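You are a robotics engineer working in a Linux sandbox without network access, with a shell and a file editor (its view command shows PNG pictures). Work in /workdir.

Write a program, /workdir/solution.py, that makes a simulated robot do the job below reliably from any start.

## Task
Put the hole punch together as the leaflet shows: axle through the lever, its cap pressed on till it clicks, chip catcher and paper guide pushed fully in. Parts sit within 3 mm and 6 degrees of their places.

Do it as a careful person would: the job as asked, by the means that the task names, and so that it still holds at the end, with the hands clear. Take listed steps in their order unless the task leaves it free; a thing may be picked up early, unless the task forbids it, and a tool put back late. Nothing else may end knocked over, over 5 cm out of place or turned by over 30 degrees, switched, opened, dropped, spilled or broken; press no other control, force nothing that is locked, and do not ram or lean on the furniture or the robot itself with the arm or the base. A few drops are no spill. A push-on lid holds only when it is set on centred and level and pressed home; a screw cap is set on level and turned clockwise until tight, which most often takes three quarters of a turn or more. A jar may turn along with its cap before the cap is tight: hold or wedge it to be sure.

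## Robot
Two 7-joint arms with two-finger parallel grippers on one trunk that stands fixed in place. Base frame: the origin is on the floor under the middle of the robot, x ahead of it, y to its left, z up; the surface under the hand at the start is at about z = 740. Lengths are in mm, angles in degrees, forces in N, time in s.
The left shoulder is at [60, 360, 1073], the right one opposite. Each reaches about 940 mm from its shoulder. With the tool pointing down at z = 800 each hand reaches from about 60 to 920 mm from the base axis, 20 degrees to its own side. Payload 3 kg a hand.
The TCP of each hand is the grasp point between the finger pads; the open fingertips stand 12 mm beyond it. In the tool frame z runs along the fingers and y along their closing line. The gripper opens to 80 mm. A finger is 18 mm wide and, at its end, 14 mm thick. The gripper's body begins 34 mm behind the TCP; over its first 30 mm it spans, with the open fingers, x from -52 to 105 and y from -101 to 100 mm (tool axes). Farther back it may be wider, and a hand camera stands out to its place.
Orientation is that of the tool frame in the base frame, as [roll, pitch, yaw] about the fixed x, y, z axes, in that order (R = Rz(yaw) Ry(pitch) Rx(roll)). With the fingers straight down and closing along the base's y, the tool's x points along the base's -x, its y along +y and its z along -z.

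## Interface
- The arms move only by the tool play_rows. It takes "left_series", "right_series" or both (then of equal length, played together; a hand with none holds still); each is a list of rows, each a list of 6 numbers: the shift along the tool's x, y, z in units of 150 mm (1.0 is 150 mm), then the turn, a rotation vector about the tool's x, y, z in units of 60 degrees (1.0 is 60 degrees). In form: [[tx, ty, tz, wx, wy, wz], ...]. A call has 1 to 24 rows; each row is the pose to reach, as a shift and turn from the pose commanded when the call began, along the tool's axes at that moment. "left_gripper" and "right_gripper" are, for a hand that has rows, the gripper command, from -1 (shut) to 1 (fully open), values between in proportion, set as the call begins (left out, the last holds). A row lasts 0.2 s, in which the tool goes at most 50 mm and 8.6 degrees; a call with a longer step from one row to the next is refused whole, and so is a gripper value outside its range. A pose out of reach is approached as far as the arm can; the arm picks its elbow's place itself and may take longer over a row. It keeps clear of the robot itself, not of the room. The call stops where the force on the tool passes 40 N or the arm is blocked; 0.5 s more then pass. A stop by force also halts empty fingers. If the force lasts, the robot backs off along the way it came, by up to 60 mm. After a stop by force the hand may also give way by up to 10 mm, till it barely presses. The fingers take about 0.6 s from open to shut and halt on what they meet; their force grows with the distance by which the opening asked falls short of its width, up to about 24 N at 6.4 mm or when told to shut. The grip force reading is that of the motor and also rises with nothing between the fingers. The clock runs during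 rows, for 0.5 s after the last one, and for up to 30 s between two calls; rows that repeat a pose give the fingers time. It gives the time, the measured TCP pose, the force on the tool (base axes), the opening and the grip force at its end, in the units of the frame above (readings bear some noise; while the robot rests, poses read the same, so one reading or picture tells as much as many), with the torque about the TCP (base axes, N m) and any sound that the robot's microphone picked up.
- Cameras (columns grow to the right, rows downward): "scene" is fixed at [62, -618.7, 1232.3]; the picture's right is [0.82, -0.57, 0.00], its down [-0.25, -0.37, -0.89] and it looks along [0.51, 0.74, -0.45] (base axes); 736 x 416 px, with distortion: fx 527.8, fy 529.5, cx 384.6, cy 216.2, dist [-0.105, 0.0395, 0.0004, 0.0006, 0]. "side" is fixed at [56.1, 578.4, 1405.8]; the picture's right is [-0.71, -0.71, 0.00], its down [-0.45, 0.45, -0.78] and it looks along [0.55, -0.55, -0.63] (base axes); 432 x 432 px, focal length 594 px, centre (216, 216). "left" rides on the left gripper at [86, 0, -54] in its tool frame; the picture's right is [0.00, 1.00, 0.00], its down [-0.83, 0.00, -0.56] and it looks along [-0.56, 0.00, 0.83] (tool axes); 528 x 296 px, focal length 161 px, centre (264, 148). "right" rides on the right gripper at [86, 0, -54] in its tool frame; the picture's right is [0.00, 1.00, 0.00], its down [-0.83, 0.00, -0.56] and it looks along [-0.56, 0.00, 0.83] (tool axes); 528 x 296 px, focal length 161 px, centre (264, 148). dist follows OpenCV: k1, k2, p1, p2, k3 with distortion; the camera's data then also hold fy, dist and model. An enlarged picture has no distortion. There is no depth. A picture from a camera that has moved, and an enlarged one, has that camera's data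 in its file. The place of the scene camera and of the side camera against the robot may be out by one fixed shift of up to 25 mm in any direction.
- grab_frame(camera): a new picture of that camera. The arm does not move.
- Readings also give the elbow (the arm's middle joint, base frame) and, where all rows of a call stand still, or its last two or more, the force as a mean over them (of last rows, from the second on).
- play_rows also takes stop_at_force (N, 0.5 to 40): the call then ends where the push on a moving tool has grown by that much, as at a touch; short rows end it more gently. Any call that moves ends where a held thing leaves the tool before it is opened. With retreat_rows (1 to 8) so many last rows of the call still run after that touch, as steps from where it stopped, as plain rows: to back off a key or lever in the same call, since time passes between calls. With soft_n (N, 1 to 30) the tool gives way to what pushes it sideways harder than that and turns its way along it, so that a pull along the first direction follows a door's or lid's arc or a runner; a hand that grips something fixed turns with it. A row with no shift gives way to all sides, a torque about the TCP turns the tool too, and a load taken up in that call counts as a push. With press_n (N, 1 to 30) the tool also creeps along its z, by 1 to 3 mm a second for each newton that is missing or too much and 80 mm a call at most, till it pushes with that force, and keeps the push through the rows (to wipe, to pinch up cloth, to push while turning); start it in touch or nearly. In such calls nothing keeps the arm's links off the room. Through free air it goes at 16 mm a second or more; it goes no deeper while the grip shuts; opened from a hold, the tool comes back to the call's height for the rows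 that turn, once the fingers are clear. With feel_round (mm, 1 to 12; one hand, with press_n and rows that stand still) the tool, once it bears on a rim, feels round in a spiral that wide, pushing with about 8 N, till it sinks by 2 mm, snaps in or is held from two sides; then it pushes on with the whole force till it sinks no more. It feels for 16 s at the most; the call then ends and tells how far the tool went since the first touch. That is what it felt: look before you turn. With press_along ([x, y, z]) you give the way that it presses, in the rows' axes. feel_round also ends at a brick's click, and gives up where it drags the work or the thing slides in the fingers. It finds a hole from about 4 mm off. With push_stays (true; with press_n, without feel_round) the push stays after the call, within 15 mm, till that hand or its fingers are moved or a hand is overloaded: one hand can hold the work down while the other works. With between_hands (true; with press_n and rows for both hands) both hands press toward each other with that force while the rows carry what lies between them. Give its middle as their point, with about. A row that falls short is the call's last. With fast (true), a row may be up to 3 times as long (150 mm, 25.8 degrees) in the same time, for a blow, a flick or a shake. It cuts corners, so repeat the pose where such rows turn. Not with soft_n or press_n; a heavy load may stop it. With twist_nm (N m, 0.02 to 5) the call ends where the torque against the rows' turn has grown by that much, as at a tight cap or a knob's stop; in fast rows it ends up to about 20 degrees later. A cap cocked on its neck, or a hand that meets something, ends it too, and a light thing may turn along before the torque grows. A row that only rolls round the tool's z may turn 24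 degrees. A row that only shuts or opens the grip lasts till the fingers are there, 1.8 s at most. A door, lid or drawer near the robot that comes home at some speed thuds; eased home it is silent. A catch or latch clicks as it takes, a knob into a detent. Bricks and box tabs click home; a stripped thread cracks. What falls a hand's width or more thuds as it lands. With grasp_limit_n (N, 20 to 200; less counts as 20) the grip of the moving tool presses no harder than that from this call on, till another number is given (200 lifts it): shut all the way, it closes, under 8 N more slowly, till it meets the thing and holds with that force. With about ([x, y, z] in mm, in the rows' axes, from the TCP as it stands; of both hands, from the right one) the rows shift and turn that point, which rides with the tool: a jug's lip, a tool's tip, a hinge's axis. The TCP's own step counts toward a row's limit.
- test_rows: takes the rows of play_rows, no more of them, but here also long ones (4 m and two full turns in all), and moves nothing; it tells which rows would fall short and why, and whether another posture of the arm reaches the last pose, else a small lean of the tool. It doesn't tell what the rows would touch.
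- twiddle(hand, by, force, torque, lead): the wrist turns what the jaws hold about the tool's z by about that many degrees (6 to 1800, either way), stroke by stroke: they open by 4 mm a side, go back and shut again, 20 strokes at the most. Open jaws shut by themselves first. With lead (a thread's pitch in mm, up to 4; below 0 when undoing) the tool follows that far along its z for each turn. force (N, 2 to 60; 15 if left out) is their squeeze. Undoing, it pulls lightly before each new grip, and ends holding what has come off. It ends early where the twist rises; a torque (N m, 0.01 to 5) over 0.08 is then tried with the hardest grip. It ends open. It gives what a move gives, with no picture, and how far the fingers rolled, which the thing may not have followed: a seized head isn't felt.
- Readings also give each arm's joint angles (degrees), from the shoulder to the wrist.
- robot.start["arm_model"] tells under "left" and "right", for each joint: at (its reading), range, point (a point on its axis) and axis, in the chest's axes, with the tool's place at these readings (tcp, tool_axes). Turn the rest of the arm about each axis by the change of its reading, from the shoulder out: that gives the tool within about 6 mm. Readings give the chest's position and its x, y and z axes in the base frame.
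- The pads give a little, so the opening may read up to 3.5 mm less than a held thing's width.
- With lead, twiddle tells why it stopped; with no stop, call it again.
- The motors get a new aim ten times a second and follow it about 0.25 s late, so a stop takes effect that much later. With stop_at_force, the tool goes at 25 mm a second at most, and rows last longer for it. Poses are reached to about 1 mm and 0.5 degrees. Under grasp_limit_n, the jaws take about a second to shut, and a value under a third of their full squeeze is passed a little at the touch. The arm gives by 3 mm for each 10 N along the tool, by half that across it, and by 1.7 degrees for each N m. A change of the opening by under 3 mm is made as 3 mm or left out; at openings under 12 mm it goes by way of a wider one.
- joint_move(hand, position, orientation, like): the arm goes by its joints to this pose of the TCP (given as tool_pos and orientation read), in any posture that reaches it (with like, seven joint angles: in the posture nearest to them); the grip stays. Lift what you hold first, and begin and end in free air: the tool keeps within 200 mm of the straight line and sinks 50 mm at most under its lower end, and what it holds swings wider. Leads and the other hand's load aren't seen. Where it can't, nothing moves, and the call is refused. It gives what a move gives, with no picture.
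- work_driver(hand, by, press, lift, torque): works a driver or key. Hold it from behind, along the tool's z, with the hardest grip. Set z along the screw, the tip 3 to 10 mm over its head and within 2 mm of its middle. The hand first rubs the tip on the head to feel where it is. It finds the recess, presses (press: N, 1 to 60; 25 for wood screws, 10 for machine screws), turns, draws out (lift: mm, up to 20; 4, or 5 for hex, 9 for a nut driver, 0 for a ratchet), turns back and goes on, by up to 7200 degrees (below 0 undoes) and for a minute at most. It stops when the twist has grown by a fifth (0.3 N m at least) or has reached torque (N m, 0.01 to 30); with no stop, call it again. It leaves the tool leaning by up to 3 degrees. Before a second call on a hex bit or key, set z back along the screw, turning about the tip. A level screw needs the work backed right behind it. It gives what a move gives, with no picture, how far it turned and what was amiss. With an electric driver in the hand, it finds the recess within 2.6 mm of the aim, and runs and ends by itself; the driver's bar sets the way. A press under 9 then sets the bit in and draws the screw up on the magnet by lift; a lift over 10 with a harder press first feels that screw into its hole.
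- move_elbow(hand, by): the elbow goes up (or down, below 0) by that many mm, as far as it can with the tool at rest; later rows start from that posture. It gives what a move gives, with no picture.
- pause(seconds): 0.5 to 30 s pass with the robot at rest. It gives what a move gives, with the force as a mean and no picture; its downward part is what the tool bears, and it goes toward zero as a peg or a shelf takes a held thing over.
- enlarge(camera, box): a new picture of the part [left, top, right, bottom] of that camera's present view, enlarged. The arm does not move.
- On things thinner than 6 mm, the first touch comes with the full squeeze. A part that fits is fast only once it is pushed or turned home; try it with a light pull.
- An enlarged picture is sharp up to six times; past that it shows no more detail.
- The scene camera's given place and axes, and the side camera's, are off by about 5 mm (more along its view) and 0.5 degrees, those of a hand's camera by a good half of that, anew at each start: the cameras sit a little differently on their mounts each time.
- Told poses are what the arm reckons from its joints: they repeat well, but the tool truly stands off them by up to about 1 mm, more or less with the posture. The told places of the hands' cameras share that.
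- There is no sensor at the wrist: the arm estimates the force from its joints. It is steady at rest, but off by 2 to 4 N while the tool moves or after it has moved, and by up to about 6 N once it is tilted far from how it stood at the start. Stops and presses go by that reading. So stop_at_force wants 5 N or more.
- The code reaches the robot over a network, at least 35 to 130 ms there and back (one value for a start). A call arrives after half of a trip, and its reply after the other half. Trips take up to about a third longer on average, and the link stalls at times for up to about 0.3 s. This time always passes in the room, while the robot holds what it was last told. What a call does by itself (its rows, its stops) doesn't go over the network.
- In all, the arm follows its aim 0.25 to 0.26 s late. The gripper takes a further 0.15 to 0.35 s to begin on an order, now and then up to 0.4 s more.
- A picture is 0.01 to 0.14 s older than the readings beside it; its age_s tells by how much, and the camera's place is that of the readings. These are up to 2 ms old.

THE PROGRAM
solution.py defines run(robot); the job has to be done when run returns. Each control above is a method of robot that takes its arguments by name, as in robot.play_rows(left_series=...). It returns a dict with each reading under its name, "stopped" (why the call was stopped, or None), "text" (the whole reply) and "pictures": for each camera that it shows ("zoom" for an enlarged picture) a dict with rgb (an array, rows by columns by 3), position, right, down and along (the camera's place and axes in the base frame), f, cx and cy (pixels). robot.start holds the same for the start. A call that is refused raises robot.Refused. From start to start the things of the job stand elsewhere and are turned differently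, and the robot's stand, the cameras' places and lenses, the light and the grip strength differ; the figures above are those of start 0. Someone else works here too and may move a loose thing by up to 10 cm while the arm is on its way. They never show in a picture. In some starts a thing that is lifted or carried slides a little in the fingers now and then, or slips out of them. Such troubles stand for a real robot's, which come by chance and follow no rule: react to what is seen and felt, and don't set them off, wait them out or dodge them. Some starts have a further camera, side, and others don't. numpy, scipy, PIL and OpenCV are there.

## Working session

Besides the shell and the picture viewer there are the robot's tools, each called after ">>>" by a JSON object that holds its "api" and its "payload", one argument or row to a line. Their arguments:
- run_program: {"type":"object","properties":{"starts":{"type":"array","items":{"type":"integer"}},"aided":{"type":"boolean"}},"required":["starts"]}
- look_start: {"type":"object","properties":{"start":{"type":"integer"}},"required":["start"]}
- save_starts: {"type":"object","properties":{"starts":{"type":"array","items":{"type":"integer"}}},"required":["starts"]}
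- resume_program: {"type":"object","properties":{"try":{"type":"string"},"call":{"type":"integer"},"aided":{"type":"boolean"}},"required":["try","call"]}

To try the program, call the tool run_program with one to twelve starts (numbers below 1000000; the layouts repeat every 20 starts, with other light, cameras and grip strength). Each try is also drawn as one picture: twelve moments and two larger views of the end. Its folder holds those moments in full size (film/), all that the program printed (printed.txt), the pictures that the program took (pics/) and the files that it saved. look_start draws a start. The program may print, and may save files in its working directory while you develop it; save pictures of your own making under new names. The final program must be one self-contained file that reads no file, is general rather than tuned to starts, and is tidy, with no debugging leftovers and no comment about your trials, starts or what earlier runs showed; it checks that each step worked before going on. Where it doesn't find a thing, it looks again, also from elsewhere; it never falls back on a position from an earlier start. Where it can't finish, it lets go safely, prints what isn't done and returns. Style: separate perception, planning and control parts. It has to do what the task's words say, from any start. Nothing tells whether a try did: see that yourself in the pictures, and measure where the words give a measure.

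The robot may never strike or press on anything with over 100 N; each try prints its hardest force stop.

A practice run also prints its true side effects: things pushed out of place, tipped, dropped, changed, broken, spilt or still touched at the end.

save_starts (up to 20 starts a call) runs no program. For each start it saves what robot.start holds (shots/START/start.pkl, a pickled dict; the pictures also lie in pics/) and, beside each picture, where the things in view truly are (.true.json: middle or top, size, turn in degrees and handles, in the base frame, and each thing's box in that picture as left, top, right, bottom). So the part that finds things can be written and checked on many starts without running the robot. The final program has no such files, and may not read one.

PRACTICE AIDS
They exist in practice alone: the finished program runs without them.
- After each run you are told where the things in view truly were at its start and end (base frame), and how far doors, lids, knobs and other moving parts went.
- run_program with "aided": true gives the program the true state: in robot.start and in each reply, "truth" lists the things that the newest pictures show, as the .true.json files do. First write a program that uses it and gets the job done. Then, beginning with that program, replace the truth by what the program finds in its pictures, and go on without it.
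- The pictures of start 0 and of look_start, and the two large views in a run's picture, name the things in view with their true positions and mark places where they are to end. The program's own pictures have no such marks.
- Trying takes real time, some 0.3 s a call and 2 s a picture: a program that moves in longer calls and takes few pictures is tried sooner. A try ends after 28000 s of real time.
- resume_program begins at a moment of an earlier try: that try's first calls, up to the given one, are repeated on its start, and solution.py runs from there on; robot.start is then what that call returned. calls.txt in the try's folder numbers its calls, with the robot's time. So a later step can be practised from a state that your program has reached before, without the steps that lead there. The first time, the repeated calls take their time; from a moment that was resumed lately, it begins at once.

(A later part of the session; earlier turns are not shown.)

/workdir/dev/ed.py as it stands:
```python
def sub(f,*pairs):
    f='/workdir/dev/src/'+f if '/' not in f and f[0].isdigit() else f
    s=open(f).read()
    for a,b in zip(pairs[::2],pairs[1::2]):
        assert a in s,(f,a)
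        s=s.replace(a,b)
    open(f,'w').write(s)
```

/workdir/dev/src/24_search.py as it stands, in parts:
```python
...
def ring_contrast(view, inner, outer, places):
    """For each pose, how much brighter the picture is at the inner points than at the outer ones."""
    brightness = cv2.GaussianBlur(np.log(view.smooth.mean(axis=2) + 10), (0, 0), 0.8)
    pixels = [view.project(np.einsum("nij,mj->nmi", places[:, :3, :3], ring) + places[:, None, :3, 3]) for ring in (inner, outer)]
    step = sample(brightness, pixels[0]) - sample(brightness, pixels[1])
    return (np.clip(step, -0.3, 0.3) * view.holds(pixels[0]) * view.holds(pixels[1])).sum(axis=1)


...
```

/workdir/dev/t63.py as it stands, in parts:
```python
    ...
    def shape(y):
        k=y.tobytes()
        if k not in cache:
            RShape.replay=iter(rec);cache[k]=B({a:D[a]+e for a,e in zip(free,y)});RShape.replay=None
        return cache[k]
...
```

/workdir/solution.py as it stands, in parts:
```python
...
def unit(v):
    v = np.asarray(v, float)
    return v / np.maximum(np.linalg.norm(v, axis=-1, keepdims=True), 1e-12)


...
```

```bash
cd /workdir/dev; cat src/32_clearance.py src/36_routes.py
```

```text
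# ======================================================================================================================
# Planning: clearance
# ======================================================================================================================

STILL = np.zeros((1, 3))


class Terrain:
    """The heights of everything on the table, also widened by several margins."""

    MARGINS = (1, 3, 7, 18)
    SIZE = np.array([1000, 1400])
    FINGER_COSTS = np.array([np.inf, 0.8, 0.25, 0, 0])
    PALM_COSTS = np.array([np.inf, np.inf, 0.8, 0.25, 0])
    PALM = np.vstack([SHAPES["palm"].skin(9.0), SHAPES["camera"].skin(7.0)])

    def __init__(self, scene, without=()):
        self.origin = np.round(scene.board[:2, 3] - self.SIZE / 2)
        self.heights = np.full(self.SIZE, scene.table, np.float32)
        np.maximum.at(self.heights, self.cells(scene.clutter), scene.clutter[:, 2])
        self.heights = cv2.dilate(self.heights, np.ones((15, 15)))
        self.heap = self.heights.copy()
        np.maximum.at(self.heights, self.cells(scene.bumps), scene.bumps[:, 2])
        for shape, place in scene.surroundings() + scene.solids(without):
            self.add(shape, place @ pose(-6 * X) if shape is SHAPES["leaflet"] else place)
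        discs = [cv2.getStructuringElement(cv2.MORPH_ELLIPSE, (2 * margin + 1,) * 2) for margin in self.MARGINS]
        self.widened = np.dstack([cv2.dilate(self.heights, disc) for disc in discs])

    def cells(self, points):
        return tuple(np.moveaxis(np.clip(points[..., :2] - self.origin + 0.5, 0, self.SIZE - 1).astype(int), -1, 0))

    def add(self, shape, place):
        for planes, rings in zip(shape.planes @ inverse(place), shape.rings):
            rows, columns = (slice(c.min(), c.max() + 1) for c in self.cells(apply(place, np.vstack(rings))))
            x, y = np.ogrid[rows, columns]
            a, b, c, d = np.unique(planes, axis=0).T[..., None, None]
            c = np.where(np.abs(c) < 1e-4, 1e-4, c)
            levels = -(a * (x + self.origin[0]) + b * (y + self.origin[1]) + d) / c
            top, bottom = np.where(c > 0, levels, np.inf).min(axis=0), np.where(c < 0, levels, -np.inf).max(axis=0)
            self.heights[rows, columns] = np.maximum(self.heights[rows, columns], np.where(top > bottom, top, 0))

    def room(self, points, shifts=STILL):
        """For each shift of the points, how many of the margins they keep from everything."""
        near = points[points[:, 2] + shifts[:, 2].min() < self.widened[self.cells(points)][:, -1]]
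        moved = near + shifts[:, None]
        return (moved[..., 2:] > self.widened[self.cells(moved)]).all(axis=1).sum(axis=1)

    def heap_hides(self, points, eye):
        sights = np.linspace(points, eye, 10)[2:]
        return (sights[..., 2] < self.heap[self.cells(sights)]).any(axis=0)

    def hand_costs(self, tool, opening, shifts=STILL):
        """How tight it is for the hand at each shift of a pose; infinite where it would touch."""
        fingers = apply(tool, fingers_shape(round(opening)).skin(5.0))
        return (self.FINGER_COSTS[self.room(fingers - 1.2 * Z, shifts)]
                + self.PALM_COSTS[self.room(apply(tool, self.PALM) - 4 * Z, shifts)])

    def flat_spots(self, radius, near, count):
        """Places with nothing round them within the radius, the nearest to a point first."""
        steps = cv2.morphologyEx(self.heights, cv2.MORPH_GRADIENT, np.ones((3, 3))) > 0.3
        free = cv2.distanceTransform((~steps).astype(np.uint8), cv2.DIST_L2, 5)[::10, ::10]
        spots = np.argwhere(free > radius) * 10 + self.origin
        for _ in range(count):
            spot = spots[np.linalg.norm(spots - near, axis=1).argmin()]
            yield np.r_[spot, self.heights[self.cells(spot)]]
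            spots = spots[np.linalg.norm(spots - spot, axis=1) > 80]


def arm_gaps(arm, angles, other_balls, terrain):
    """For each posture, how far the arm keeps from the other arm's balls and its forearm from the things."""
    (balls, radii), (others, other_radii) = arm.kinematics.balls(angles, arm.load), other_balls
    apart = np.linalg.norm(balls[:, :, None] - others.reshape(-1, 3), axis=3)
    apart -= radii[:, None] + np.tile(other_radii, len(others))
    links = len(Kinematics.ARM_BALLS)
    rims = balls[:, :links, None] + radii[:links, None, None] * np.array([-Z, X - 0.5 * Z, Y - 0.5 * Z, -Y - 0.5 * Z])
    above = rims[..., 2] - terrain.widened[terrain.cells(rims)][..., -1]
    return np.minimum(apart.min(axis=(1, 2)), above.min(axis=(1, 2)))


def reach_costs(arm, tools, terrain, other_balls=None, least_gap=12):
    """How awkward each tool pose is for the arm; the other arm is parked unless its balls are given."""
    angles, strain = arm.kinematics.postures(tools)
    gaps = arm_gaps(arm, angles, other_balls or arm.other.kinematics.balls(arm.other.parked), terrain)
    leans = np.degrees(np.arccos(np.clip(-tools[:, 2, 2], -1, 1)))
    crowding = np.where(gaps < least_gap, np.inf, 3 * np.maximum(1 - gaps / (least_gap + 70), 0) ** 2)
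    for old in arm.shunned:
        strain = strain + 5 * np.exp(-np.sum(((tools - old)[:, :3] / (0.5, 0.5, 0.5, 80)) ** 2, axis=(1, 2)))
    return strain + crowding + 0.5 * (leans / 60) ** 2


# ======================================================================================================================
# Planning: viewpoints, pushes and routes
# ======================================================================================================================

WRIST = np.array([0, 0, -215, 1.0])
WALL_OPENING = 50


def plan_views(arm, terrain, focus, subjects, blockers, taken, way, distances):
    """The tool poses from which the arm's camera sees the subjects from a new direction, the best first.

    A subject is a shape, its pose, and how far beyond its edge nearest to the focus the others count. `taken` are
    earlier camera places; a direction counts little as new where it differs along the way only.
    """
    tools = []
    for yaw, elevation, distance in itertools.product(range(0, 360, 20), (20, 35, 50, 65, 82), distances):
        tool = hand_pose((0, 0, 0), yaw, 48 - elevation)
        tools.append(shifted(tool, focus - apply(tool @ MOUNT, distance * unit((0, -0.14, 1)))))
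    tools = np.array(tools)
    wrists, other_wrist = tools[:, :3] @ WRIST, arm.other.tool[:3] @ WRIST
    crossing = np.maximum(1 - arm.side * (wrists[:, 1] - other_wrist[1]) / 200, 0)
    for least_gap in (55, 35, 15):
        costs = 0.6 * reach_costs(arm, tools, terrain, arm.other.balls(), least_gap) + crossing ** 2
        if np.isfinite(costs).sum() >= 8:
            break
    for i in np.flatnonzero(np.isfinite(costs)):
        eye = apply(tools[i], MOUNT[:3, 3])
        costs[i] += terrain.hand_costs(shifted(tools[i], -15 * Z), arm.opening)[0]
        costs[i] += 0.6 * np.log(np.linalg.norm(eye - focus))
        for old in taken:
            sights = (np.array([eye, old]) - focus) @ (np.eye(3) - 0.8 * np.outer(way, way))
            costs[i] -= 0.8 * np.log(0.06 + np.sin(np.radians(angle_between(*sights))) ** 2)
        for subject in subjects if np.isfinite(costs[i]) else ():
            costs[i] -= np.log(0.01 + visibility(eye, focus, terrain, blockers, *subject))
    return tools[costs.argsort()[:np.isfinite(costs).sum()]]


def visibility(eye, focus, terrain, blockers, shape, place, radius):
    """The share of a shape's edges near the focus that is seen from the eye."""
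    apart = np.linalg.norm(apply(place, shape.points) - focus, axis=1)
    near = np.flatnonzero(apart < apart.min() + radius)
    near, local = near[::len(near) // 90 + 1], apply(inverse(place), eye)
    points = shape.edge_points(local, near)
    placed = apply(place, points)
    seen = ~(shape.hides(points, local) | hidden(placed, eye, blockers, shape) | terrain.heap_hides(placed, eye))
    return np.mean(seen * np.linalg.norm(np.cross(shape.tangents[near], unit(points - local)), axis=1))


def plan_touch(arm, terrain, point, direction, opening, other_balls):
    """The tool pose whose fingertips bear on a point of an upright face, pushing along a level direction."""
    heading = np.degrees(np.arctan2(direction[1], direction[0]))
    tools = []
    for tilt, side, rise in itertools.product((20, 30, 40, 50, 60), (1, -1), (0, 3)):
        tool = hand_pose((0, 0, 0), heading + 90 - 90 * side, side * tilt)
        tools.append(shifted(tool, point + rise * Z - apply(tool, (-9 * side, 0, 12))))
    costs = reach_costs(arm, np.array(tools), terrain, other_balls) + np.tile([0, 0.3], len(tools) // 2)
    costs += [terrain.hand_costs(shifted(tool, -4 * direction), opening)[0] for tool in tools]
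    return tools[costs.argmin()] if np.isfinite(costs.min()) else None


def roomiest_shift(scene, arms, thing):
    """The shift of the frame, away from a part beside it, after which the part can be gripped best; or None."""
    frame, offset = scene.frame, apply(inverse(scene.frame), thing.middle)[:2]
    away = frame[:3, :2] @ (np.clip(offset, (-75, -61), (75, 61)) - offset)
    own_costs, options = np.array([family.costs for family in grasps_of(thing.kind)]), []
    for distance in (42, 32, 24, 18, 14, 10, -10) if 0 < np.linalg.norm(away) < 70 else ():
        scene.move_frame(shifted(frame, distance * unit(away)))
        if gap(scene.frame, scene.first_frame)[0] < 45 and all(other.seat or scene.has_room_for(other) for other in scene.things):
            terrain, origins = Terrain(scene, [thing]), equivalents(thing.kind, thing.pose)
            cost = min((own_costs + rate_holds(arm, terrain, thing.kind, origins)[0]).min() for arm in arms)
            options += [(cost + abs(distance) / 100, distance * unit(away))] * int(distance > 0 or np.isfinite(cost))
    scene.move_frame(frame)
    return min(options, key=lambda option: option[0])[1] if options else None


def plan_drag(scene, arms, thing):
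    """The arm, the tool pose on the frame's back wall and the shift that make room round a part; or None."""
    shift, terrain = roomiest_shift(scene, arms, thing), Terrain(scene)
    tools = np.array([scene.frame @ hand_pose((57.5, 0, 68), yaw, tilt) for yaw in (-90, 90) for tilt in (-15, 0, 15)])
    costs = np.array([reach_costs(arm, tools, terrain) for arm in arms])
    costs += [terrain.hand_costs(tool, WALL_OPENING)[0] for tool in tools]
    arm, tool = np.unravel_index(costs.argmin(), costs.shape)
    return (arms[arm], tools[tool], shift) if shift is not None and np.isfinite(costs.min()) else None


def plan_rake(scene, arms, thing):
    """The arm, the tool pose and the shift with which shut fingers draw a part out from between the dies; or None.

    They come down behind the part if there is room for that, and else on its top.
    """
    terrain, skin, axes = Terrain(scene, [thing]), apply(thing.pose, thing.shape.skin(2.0)), scene.frame[:3, :3]
    shifts, strokes, options = grid((0, 12, 10), (1, 3, 1)) @ axes.T, np.arange(0, 50, 2), []
    for tilt, side in itertools.product((0, 10, 20, 30, 40), (1, -1)):
        end = scene.frame @ hand_pose((-14, 0, 35), 90 - 90 * side, side * tilt) @ pose(-12 * Z)
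        tools = [shifted(end, stroke * axes[:, 0]) for stroke in strokes]
        local = [((skin - tool[:3, 3] - shifts[:, None]) @ end[:3, :3]).reshape(-1, 3) for tool in tools]
        depths = -np.array([fingers_shape(0).distance(points).reshape(len(shifts), -1).min(axis=1) for points in local])
        bite = np.minimum(np.maximum.accumulate(depths)[:-2], 6)
        costs = np.maximum.accumulate([terrain.hand_costs(tool, 0, shifts) for tool in tools])[2:]
        costs += np.where((depths[2:] < 2.8) & (bite > 1.5), 3 - 0.5 * bite - np.minimum(strokes[2:, None], 30) / 30, np.inf)
        i, j = np.unravel_index(costs.argmin(), costs.shape)
        options += [(costs[i, j] + reach_costs(arm, end[None], terrain)[0], arm, shifted(tools[i + 2], shifts[j]),
                     -strokes[i + 2] * axes[:, 0]) for arm in arms]
    cost, *rake = min(options, key=lambda option: option[0])
    return rake if np.isfinite(cost) else None


def joint_route(arm, angles, target):
    """Poses that lead to the target by way of an even turn of all joints to these angles."""
    stops = [arm.tool, *arm.kinematics.forward(np.linspace(arm.angles, angles, 9)[1:-1])[0], target]
    return [step for start, end in zip(stops, stops[1:]) for step in between(start, end)]


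def plan_route(arm, terrain, target, margin=25):
    """Poses that lead to the target: up, across at the least height that is clear, and down; None if there are none.

    The way keeps the margin from the other arm, or as much as its ends do, if need be by a bend to the arm's side.
    """
    goal = arm.kinematics.postures(target[None])[0][0]
    margin = min(margin, arm_gaps(arm, np.array([arm.angles, goal]), arm.other.balls(), terrain).min() - 3)
    (lean, yaw), (last_lean, last_yaw) = lean_and_yaw(arm.tool), lean_and_yaw(target)
    swung = [lean_and_yaw(tool)[1] for tool in arm.kinematics.forward(np.linspace(arm.angles, goal, 12))[0]]
    last_yaw += 360 * round((np.unwrap([yaw] + swung, period=360)[-1] - last_yaw) / 360)
    start, end = arm.tool[:3, 3], target[:3, 3]
    outline = [terrain.PALM, fingers_shape(round(arm.opening)).skin(5.0)]
    outline = np.vstack(outline + ([apply(arm.load.pose, arm.load.shape.skin(7.0))] if arm.load else []))
    heights = np.arange(min(start[2], end[2]), 1250, 20)
    for bend, height in sorted(itertools.product((0, 70, 160), heights), key=sum):
        first, last = (np.r_[point[:2], max(point[2], height)] for point in (start, end))
        steps = max((np.linalg.norm(end - start) + np.pi * bend) / (34 if arm.load else 45),
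                    (abs(last_yaw - yaw) + np.linalg.norm(last_lean - lean)) / 7)
        way = [pose(first + t * (last - first) + np.sin(np.pi * t) * bend * arm.side * Y)
               @ nudge(np.r_[0, 0, 0, lean + t * (last_lean - lean)]) @ hand_pose((0, 0, 0), yaw + t * (last_yaw - yaw))
               for t in np.linspace(0, 1, int(steps) + 2)]
        if any(terrain.room(apply(tool, outline) - 10 * Z)[0] < len(terrain.MARGINS) for tool in way):
            continue
        poses = between(arm.tool, way[0], 30) + way[1:] + between(way[-1], target, 30)
        angles, reached = arm.kinematics.solve(np.array(poses), np.linspace(arm.angles, goal, len(poses)), 25)
        stretched = angles[:, 3].min() < min(arm.angles[3], goal[3], 38) - 3
        if reached.mean() > 0.85 and not stretched and arm_gaps(arm, angles, arm.other.balls(), terrain).min() > margin:
            return poses
    return None
```

```bash
cd /workdir/dev; grep -n -A8 'def on_level' src/*.py; grep -n 'on_level' *.py | head; sed -n '1376p;1403p' ../solution.py
```

```text
src/20_edges.py:134:    def on_level(self, pixels, height):
src/20_edges.py-135-        """Where the pixels' rays meet a horizontal plane."""
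src/20_edges.py-136-        rays, eye = self.rays(pixels), self.camera[:3, 3]
src/20_edges.py-137-        return eye + rays * (height - eye[2]) / np.minimum(rays[..., 2:], -1e-3)
src/20_edges.py-138-
src/20_edges.py-139-    @functools.cached_property
src/20_edges.py-140-    def grey(self):
src/20_edges.py-141-        """The colour that the most nearly neutral part of the picture has."""
src/20_edges.py-142-        pixels = self.smooth[::6, ::6].reshape(-1, 3) + 1
        contrast = sum(ring_contrast(view, shape.points + width * inward, shape.points - width * inward, places) for view in views)
    ARM_BALLS = ((1, 2, 0.5, 75), (1, 2, 1, 75), (3, 4, 0, 75), (3, 4, 0.25, 70), (3, 4, 0.5, 65), (3, 4, 0.75, 65), (3, 4, 1, 70))
```

```bash
cd /workdir/dev; export OMP_NUM_THREADS=1 OPENBLAS_NUM_THREADS=1; sed -n 95,150p src/20_edges.py; grep -n 'rays(' src/*.py; sed -n 1,30p src/30_kinematics.py; cat dbg.py | head -70
```

```text
    """A picture, its camera, and the shapes that are known to stand in its way.

    `tools` holds both hands' poses at that time; pictures from one posture of an arm have the same `station`.
    """

    def __init__(self, picture, camera=None, tools=None, station=None, blockers=()):
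        super().__init__(np.asarray(picture["rgb"], np.float32))
        self.camera, self.tools, self.station, self.blockers = camera, tools, station, blockers
        self.focal = picture["f"]
        self.centre = np.array([picture["cx"], picture["cy"]]) - 0.5
        self.size = np.array(self.rgb.shape[1::-1])

    @property
    def matte(self):
        """The picture without narrow gleams and with its brightness evened out, so that shadows fade and colours stay."""
        if "matte" not in self.fields:
            shade, disc = self.rgb.mean(axis=2), cv2.getStructuringElement(cv2.MORPH_ELLIPSE, (int(self.focal / 50) | 1,) * 2)
            dull = np.minimum(shade + 1, 1.1 * cv2.morphologyEx(cv2.GaussianBlur(shade, (0, 0), 0.7), cv2.MORPH_OPEN, disc) + 3)
            self.fields["matte"] = Layer(self.rgb * (dull / (shade + 1) * (110 / (dull + 10)) ** 0.65)[..., None])
        return self.fields["matte"]

    def tinted(self, name):
        if name not in self.fields:
            self.fields[name] = cv2.blur(tint(name, self.smooth / self.grey).astype(np.float32), (3, 3))
        return self.fields[name]

    def pixels(self, local):
        return self.centre + self.focal * local[..., :2] / np.maximum(local[..., 2:], 1e-3)

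    def project(self, points):
        return self.pixels(apply(inverse(self.camera), points))

    def holds(self, pixels, border=3):
        return np.all((pixels >= border) & (pixels <= self.size - 1 - border), axis=-1)

    def rays(self, pixels):
        flat = (np.asarray(pixels, float) - self.centre) / self.focal
        return unit(np.concatenate([flat, np.ones_like(flat[..., :1])], axis=-1) @ self.camera[:3, :3].T)

    def on_level(self, pixels, height):
        """Where the pixels' rays meet a horizontal plane."""
        rays, eye = self.rays(pixels), self.camera[:3, 3]
        return eye + rays * (height - eye[2]) / np.minimum(rays[..., 2:], -1e-3)

    def grey(self):
        """The colour that the most nearly neutral part of the picture has."""
        pixels = self.smooth[::6, ::6].reshape(-1, 3) + 1
        cast = np.ptp(np.log(pixels), axis=1)
        return np.median(pixels[cast <= max(0.3, np.percentile(cast, 10))], axis=0)


class Outline:
    """The edge samples of a shape that a view shows."""

    def __init__(self, view, shape, relative):
src/20_edges.py:130:    def rays(self, pixels):
src/20_edges.py:136:        rays, eye = self.rays(pixels), self.camera[:3, 3]


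# ======================================================================================================================
# Planning: kinematics
# ======================================================================================================================

class Kinematics:
    """One arm's joints, worked for many postures at once."""

    EASY = np.array([0, 10, 0, 110, 0, 60, -45.0])
    PULL = np.array([0.4, 0, 1, 0, 0.6, 0.1, 0.05])
    ARM_BALLS = ((1, 2, 0.5, 75), (1, 2, 1, 75), (3, 4, 0, 75), (3, 4, 0.25, 70), (3, 4, 0.5, 65), (3, 4, 0.75, 65), (3, 4, 1, 70))
    HAND_BALLS = np.array([(0, 0, -215, 65), (0, 0, -140, 52), (-15, 0, -72, 48), (4, 62, -72, 55), (4, -62, -72, 55),
                           (92, 0, -68, 28), (0, 20, -12, 26), (0, -20, -12, 26)], float)

    def __init__(self, start, hand):
        model = start["arm_model"][hand]
        chest = pose(start["chest position"], np.array(start["chest axes"], float).T)
        self.zero = np.array(model["at"], float)
        self.low, self.high = np.array(model["range"], float).T
        self.anchors = apply(chest, model["point"])
        self.axes = unit(np.array(model["axis"], float) @ chest[:3, :3].T)
        self.tool = chest @ pose(model["tcp"], Rotation.from_matrix(np.array(model["tool_axes"], float).T).as_matrix())

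    def forward(self, angles):
        """Tool poses, and the joints' anchor points and axes."""
        turns = np.radians(angles - self.zero)
        rotation, shift = np.tile(np.eye(3), (len(angles), 1, 1)), np.zeros((len(angles), 3))
        anchors, axes = [], []
        for anchor, axis, angle in zip(self.anchors, self.axes, turns.T):

# ---- development tracing
import time, pickle, traceback, os
np.set_printoptions(precision=2, suppress=True, linewidth=200)
_T0 = time.time(); _N = [0]; _LOG = []
_F = open('trace.txt', 'w')
def _say(*a): print('[%d|%.0f]' % (_N[0], time.time() - _T0), *a, flush=True, file=_F)
def _desc(T):
    l, y = lean_and_yaw(T); z = T[:3, 2]
    return '%s lean%.0f@%.0f yaw%.0f' % (np.round(T[:3, 3]).astype(int), np.linalg.norm(l), np.degrees(np.arctan2(z[1], z[0])), y)
def _wrap(cls, name, after=None, before=None):
    f = getattr(cls, name) if cls else globals()[name]
    def g(*a, **k):
        b = before(*a, **k) if before else None
        r = f(*a, **k)
        if after: after(r, b, *a, **k)
        return r
    if cls: setattr(cls, name, g)
    else: globals()[name] = g
def _draw(views, bodies, name):
    ims = []
    for v in views:
        im = np.clip(v.rgb[:, :, ::-1] * min(2.0, 120 / v.rgb.mean()), 0, 255).astype(np.uint8).copy()
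        for b in bodies:
            s = Sighting(v, b.shape, b.carrier(v) @ b.pose, 0.3)
            for p, o, w in zip(s.pixels, s.offsets, s.strengths):
                cv2.circle(im, (int(p[0] * 8), int(p[1] * 8)), 7, (0, 255, 0) if abs(o) < 1.3 and w > 0.1 else (255, 0, 255), -1, cv2.LINE_AA, 3)
        ims.append(cv2.resize(im, (528, 296))[::-1, ::-1])
    cols = min(3, len(ims)); ims += [0 * ims[0]] * (-len(ims) % cols)
    cv2.imwrite('d%03d_%s.jpg' % (_N[0], name), np.vstack([np.hstack(ims[i:i + cols]) for i in range(0, len(ims), cols)]), [1, 90])
_KIND = {id(s): k for k, s in SHAPES.items()}
def _pack(v):
    return dict(rgb=np.clip(v.rgb, 0, 255).astype(np.uint8), f=v.focal, cx=v.centre[0] + .5, cy=v.centre[1] + .5, camera=v.camera, tools=v.tools, station=id(v.station),
                blockers=[(_KIND.get(id(s)) or 2 * np.abs(s.corners[:, 1]).min(), p) for s, p in v.blockers])
_KEEP = []
def _keep(kind, views, **k):
    _KEEP.extend(v.station for v in views)
    pickle.dump(dict(views=[_pack(v) for v in views], **k), open('v%03d_%s.pkl' % (_N[0], kind), 'wb'))
def _scene(sc): return (sc.frame, sc.board, sc.leaflet, sc.clutter, [(t.kind, t.pose, t.seat is not None) for t in sc.things])
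def _gap(arm):
    a, r = arm.kinematics.balls(arm.angles); b, q = arm.other.kinematics.balls(arm.other.angles)
    return round((np.linalg.norm(a[0][:, None] - b[0], axis=2) - r[:, None] - q).min())
def _post(arm): return 'q%s d%s gap %s' % (np.round(arm.angles).astype(int), np.round(arm.angles - arm.kinematics.postures(arm.tool[None])[0][0]).astype(int)[[2, 4, 6]], _gap(arm))
def _call(r, b, arm, control, **k):
    _N[0] += 1
    snd = [l for l in arm.reply['text'].split('\n') if 'heard' in l.lower() or 'short' in l.lower() or 'reach' in l.lower()]
    r = r and r[:18]
    if r or snd or 'stop_at_force' in k and k['stop_at_force'] not in (8, 10):
        _say('  call', arm.hand, {a: v for a, v in k.items() if 'series' not in a}, 'stopped:', r, snd, arm.tool[:3, 3], 'F', arm.force, 'Fo', arm.other.force, 'w', arm.opening)
    odd = [l for l in arm.reply['text'].split('\n') if l and not l.startswith(('stops so far', 'left_', 'right_', 't:', 'chest', 'hardest', 'left joints', 'right joints')) and l not in snd]
    if odd and not r: _say('   text', str(odd)[:200])
    if any('reach' in l for l in snd): _say('   angles', arm.angles, arm.other.angles, 'gap', _gap(arm))
_wrap(Arm, 'call', _call)
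def _count(*a, **k): _N[0] += 1
_wrap(Arm, 'enlargement', _count); _wrap(Arm, 'wide_view', _count)
_wrap(Arm, 'calibrate', lambda r, b, a: _say('mount', a.hand, as_six(inverse(MOUNT) @ a.mount)))
_wrap(Arm, 'reach', lambda r, b, a, t, *x, **k: max(gap(a.tool, t)) > 0.6 and _say('  reach left', as_six(inverse(t) @ a.tool), 'F', a.force))
_wrap(Arm, 'jaws', lambda r, b, a, o: o == 0 and _say('  shut', a.hand, a.opening, a.reply[a.hand + '_finger_force']))
_wrap(Cell, 'survey', lambda r, b, c: _say('survey', as_six(c.scene.frame), ' '.join('%s%s %.2f' % (t.kind, np.round(t.middle).astype(int), t.share) for t in c.scene.things if t.seat is None)))
_LAST = {}
_wrap(None, 'refine', lambda r, b, v, bodies, *a, **k: _LAST.update(views=r, bodies=bodies, raw=v))
def _inspect(r, b, c, t):
    _say('inspect', t.kind, r, t.middle, 'axis', t.pose[:3, 0], 'share %.2f' % t.share)
    _draw(_LAST['raw'], [Body(t.shape, t.pose, None)], 'inspect_' + t.kind); _keep('inspect', _LAST['raw'], part=t.kind, before=b, after=t.pose, scene=_scene(c.scene))
_wrap(Cell, 'inspect', _inspect, lambda c, t: t.pose)
def _plan(p, b, sc, arms, t, seats):
    pickle.dump((_scene(sc), t.kind, t.pose), open('p%03d_plan.pkl' % _N[0], 'wb'))
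    _say('plan', t.kind, p and '%s %.1f %s -> %s g%s %s' % (p.arm.hand, p.cost, _desc(p.origin @ p.grasp), 'PINCH w%.1f' % p.width if p.goal is None else _desc(p.goal @ p.grasp), p.grasp[:3, 3], 'short %.0f' % p.short if p.seat else 'STAGING'))
_wrap(None, 'plan_transfer', _plan)
def _share(r, b, body, views):
```

```bash
cd /workdir/dev; export OMP_NUM_THREADS=1 OPENBLAS_NUM_THREADS=1
python3 - <<'E'
from ed import sub
sub('20_edges.py','''    def rays(self, pixels):
        flat = (np.asarray(pixels, float) - self.centre) / self.focal
        return unit(np.concatenate([flat, np.ones_like(flat[..., :1])], axis=-1) @ self.camera[:3, :3].T)

    def on_level(self, pixels, height):
        """Where the pixels' rays meet a horizontal plane."""
        rays, eye = self.rays(pixels), self.camera[:3, 3]
        return eye + rays * (height - eye[2]) / np.minimum(rays[..., 2:], -1e-3)

''','')
sub('30_kinematics.py',"    ARM_BALLS = ((1, 2, 0.5, 75), (1, 2, 1, 75), (3, 4, 0, 75), (3, 4, 0.25, 70), (3, 4, 0.5, 65), (3, 4, 0.75, 65), (3, 4, 1, 70))",
"    ARM_BALLS = ((1, 2, 0.5, 75), (1, 2, 1, 75),\n                 (3, 4, 0, 75), (3, 4, 0.25, 70), (3, 4, 0.5, 65), (3, 4, 0.75, 65), (3, 4, 1, 70))")
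sub('24_search.py',"        contrast = sum(ring_contrast(view, shape.points + width * inward, shape.points - width * inward, places) for view in views)",
"        inner, outer = shape.points + width * inward, shape.points - width * inward\n        contrast = sum(ring_contrast(view, inner, outer, places) for view in views)")
E
grep -n '\.rays\|on_level' src/*.py dbg.py mock.py; (time python3 mock.py 22 2>&1 | tail -5) ; python3 build.py; cd ..; python3 -c "import solution; print(solution.SETBACKS, solution.STEPS)"; rm -rf __pycache__; tail -20 solution.py; cp solution.py dev/final_A.py
```

```text
[389|68]   touch right [ 646 -104  770] lean40@90 yaw-90 [0. 0. 0.] q[ -4  45  24 108  50  29  58] d[ 9 -8  4] gap 126
[407|73] plan guide left 2.3 [445 336 771] lean1@74 yaw-28 -> [587 142 775] lean0@-90 yaw-90 g[137.4   0.   23. ] short 0
[433|74]   touch right [586 -41 766] lean40@90 yaw-90 [0. 0. 0.] q[ -1  44  30 115  58  20  55] d[10 -9  5] gap 164
[435|74]   fed True [-43.4  44.6   4.4]

14 ('spring', 'pin', 'lever', 'axle', 'cap', 'catcher', 'guide')
    def give_up(self):
        """Lets go of everything as safely as can be, and tells what is left to do."""
        for _ in range(3 * (self.scene.board is not None)):
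            with contextlib.suppress(Setback):
                self.clear_hands()
        short = [thing.kind for thing in self.scene.things if thing.seat and thing.seat.brace and thing.short >= HOME]
        print("Not done:", ", ".join(short + self.missing()) or "the last check")


def run(robot):
    assembly = Assembly(robot)
    for _ in range(SETBACKS):
        try:
            assembly.work()
        except Setback as setback:
            print(f"Setback: {setback}.")
        else:
            if not assembly.missing():
                return
    assembly.give_up()
real	1m17.404s
user	1m15.041s
sys	0m1.216s
```

```bash
cd /workdir/dev; tail -25 mock.py
```

```text
        return dict(s.st,stopped='mock' if s.n in FAIL else None,text='')
    def move_elbow(s,**k): return dict(s.st,stopped=None,text='')
    def joint_move(s,hand,like,**k): s.st[hand+'_joint angles']=like;return dict(s.st,stopped=None,text='')
    def enlarge(s,camera,box):
        z=528/(box[2]-box[0]);return dict(pictures=dict(zoom=dict(rgb=np.random.randint(90,110,(296,528,3)),f=161*z,cx=(264-box[0])*z,cy=(148-box[1])*z)))
W=[0]
def survey(c):
    sc=c.scene
    if sc.board is None:
        sc.frame,sc.board,sc.leaflet,sc.clutter,th=SC;sc.things=[Thing(*t) for t in th];sc.first_frame=sc.frame
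        for a in c.arms: c.follow(a,between(a.tool,hand_pose(sc.board[:3,3]+(-20,a.side*170,380),0,-21)))
Cell.survey=survey
def recognise(scene,thing,views): thing.share=.5;_LAST.update(raw=views);return thing
Body.search=lambda b,*a:[(b.pose,1)]
Body.choose=lambda b,v,p,bl,w:setattr(b,'pose',p[np.argmax(w)])
Body.support=lambda *a:(50,100)
right_way_round=lambda v,p,e:p
Body.has_slid=lambda *a:False
def refine(v,*a): _LAST.update(raw=v,views=None);return v
_pick=Assembly.pick
def pick(c,t,p):
    W[0]=p.width-1;_pick(c,t,p);W[0]=0
Assembly.pick=pick
run(R())
print(''.join(l[:170].rstrip()+'\n' for l in open('trace.txt') if not any(k in l for k in('face','inspect','measure','shut','examine','  call','left_','right_','chest'))))
```

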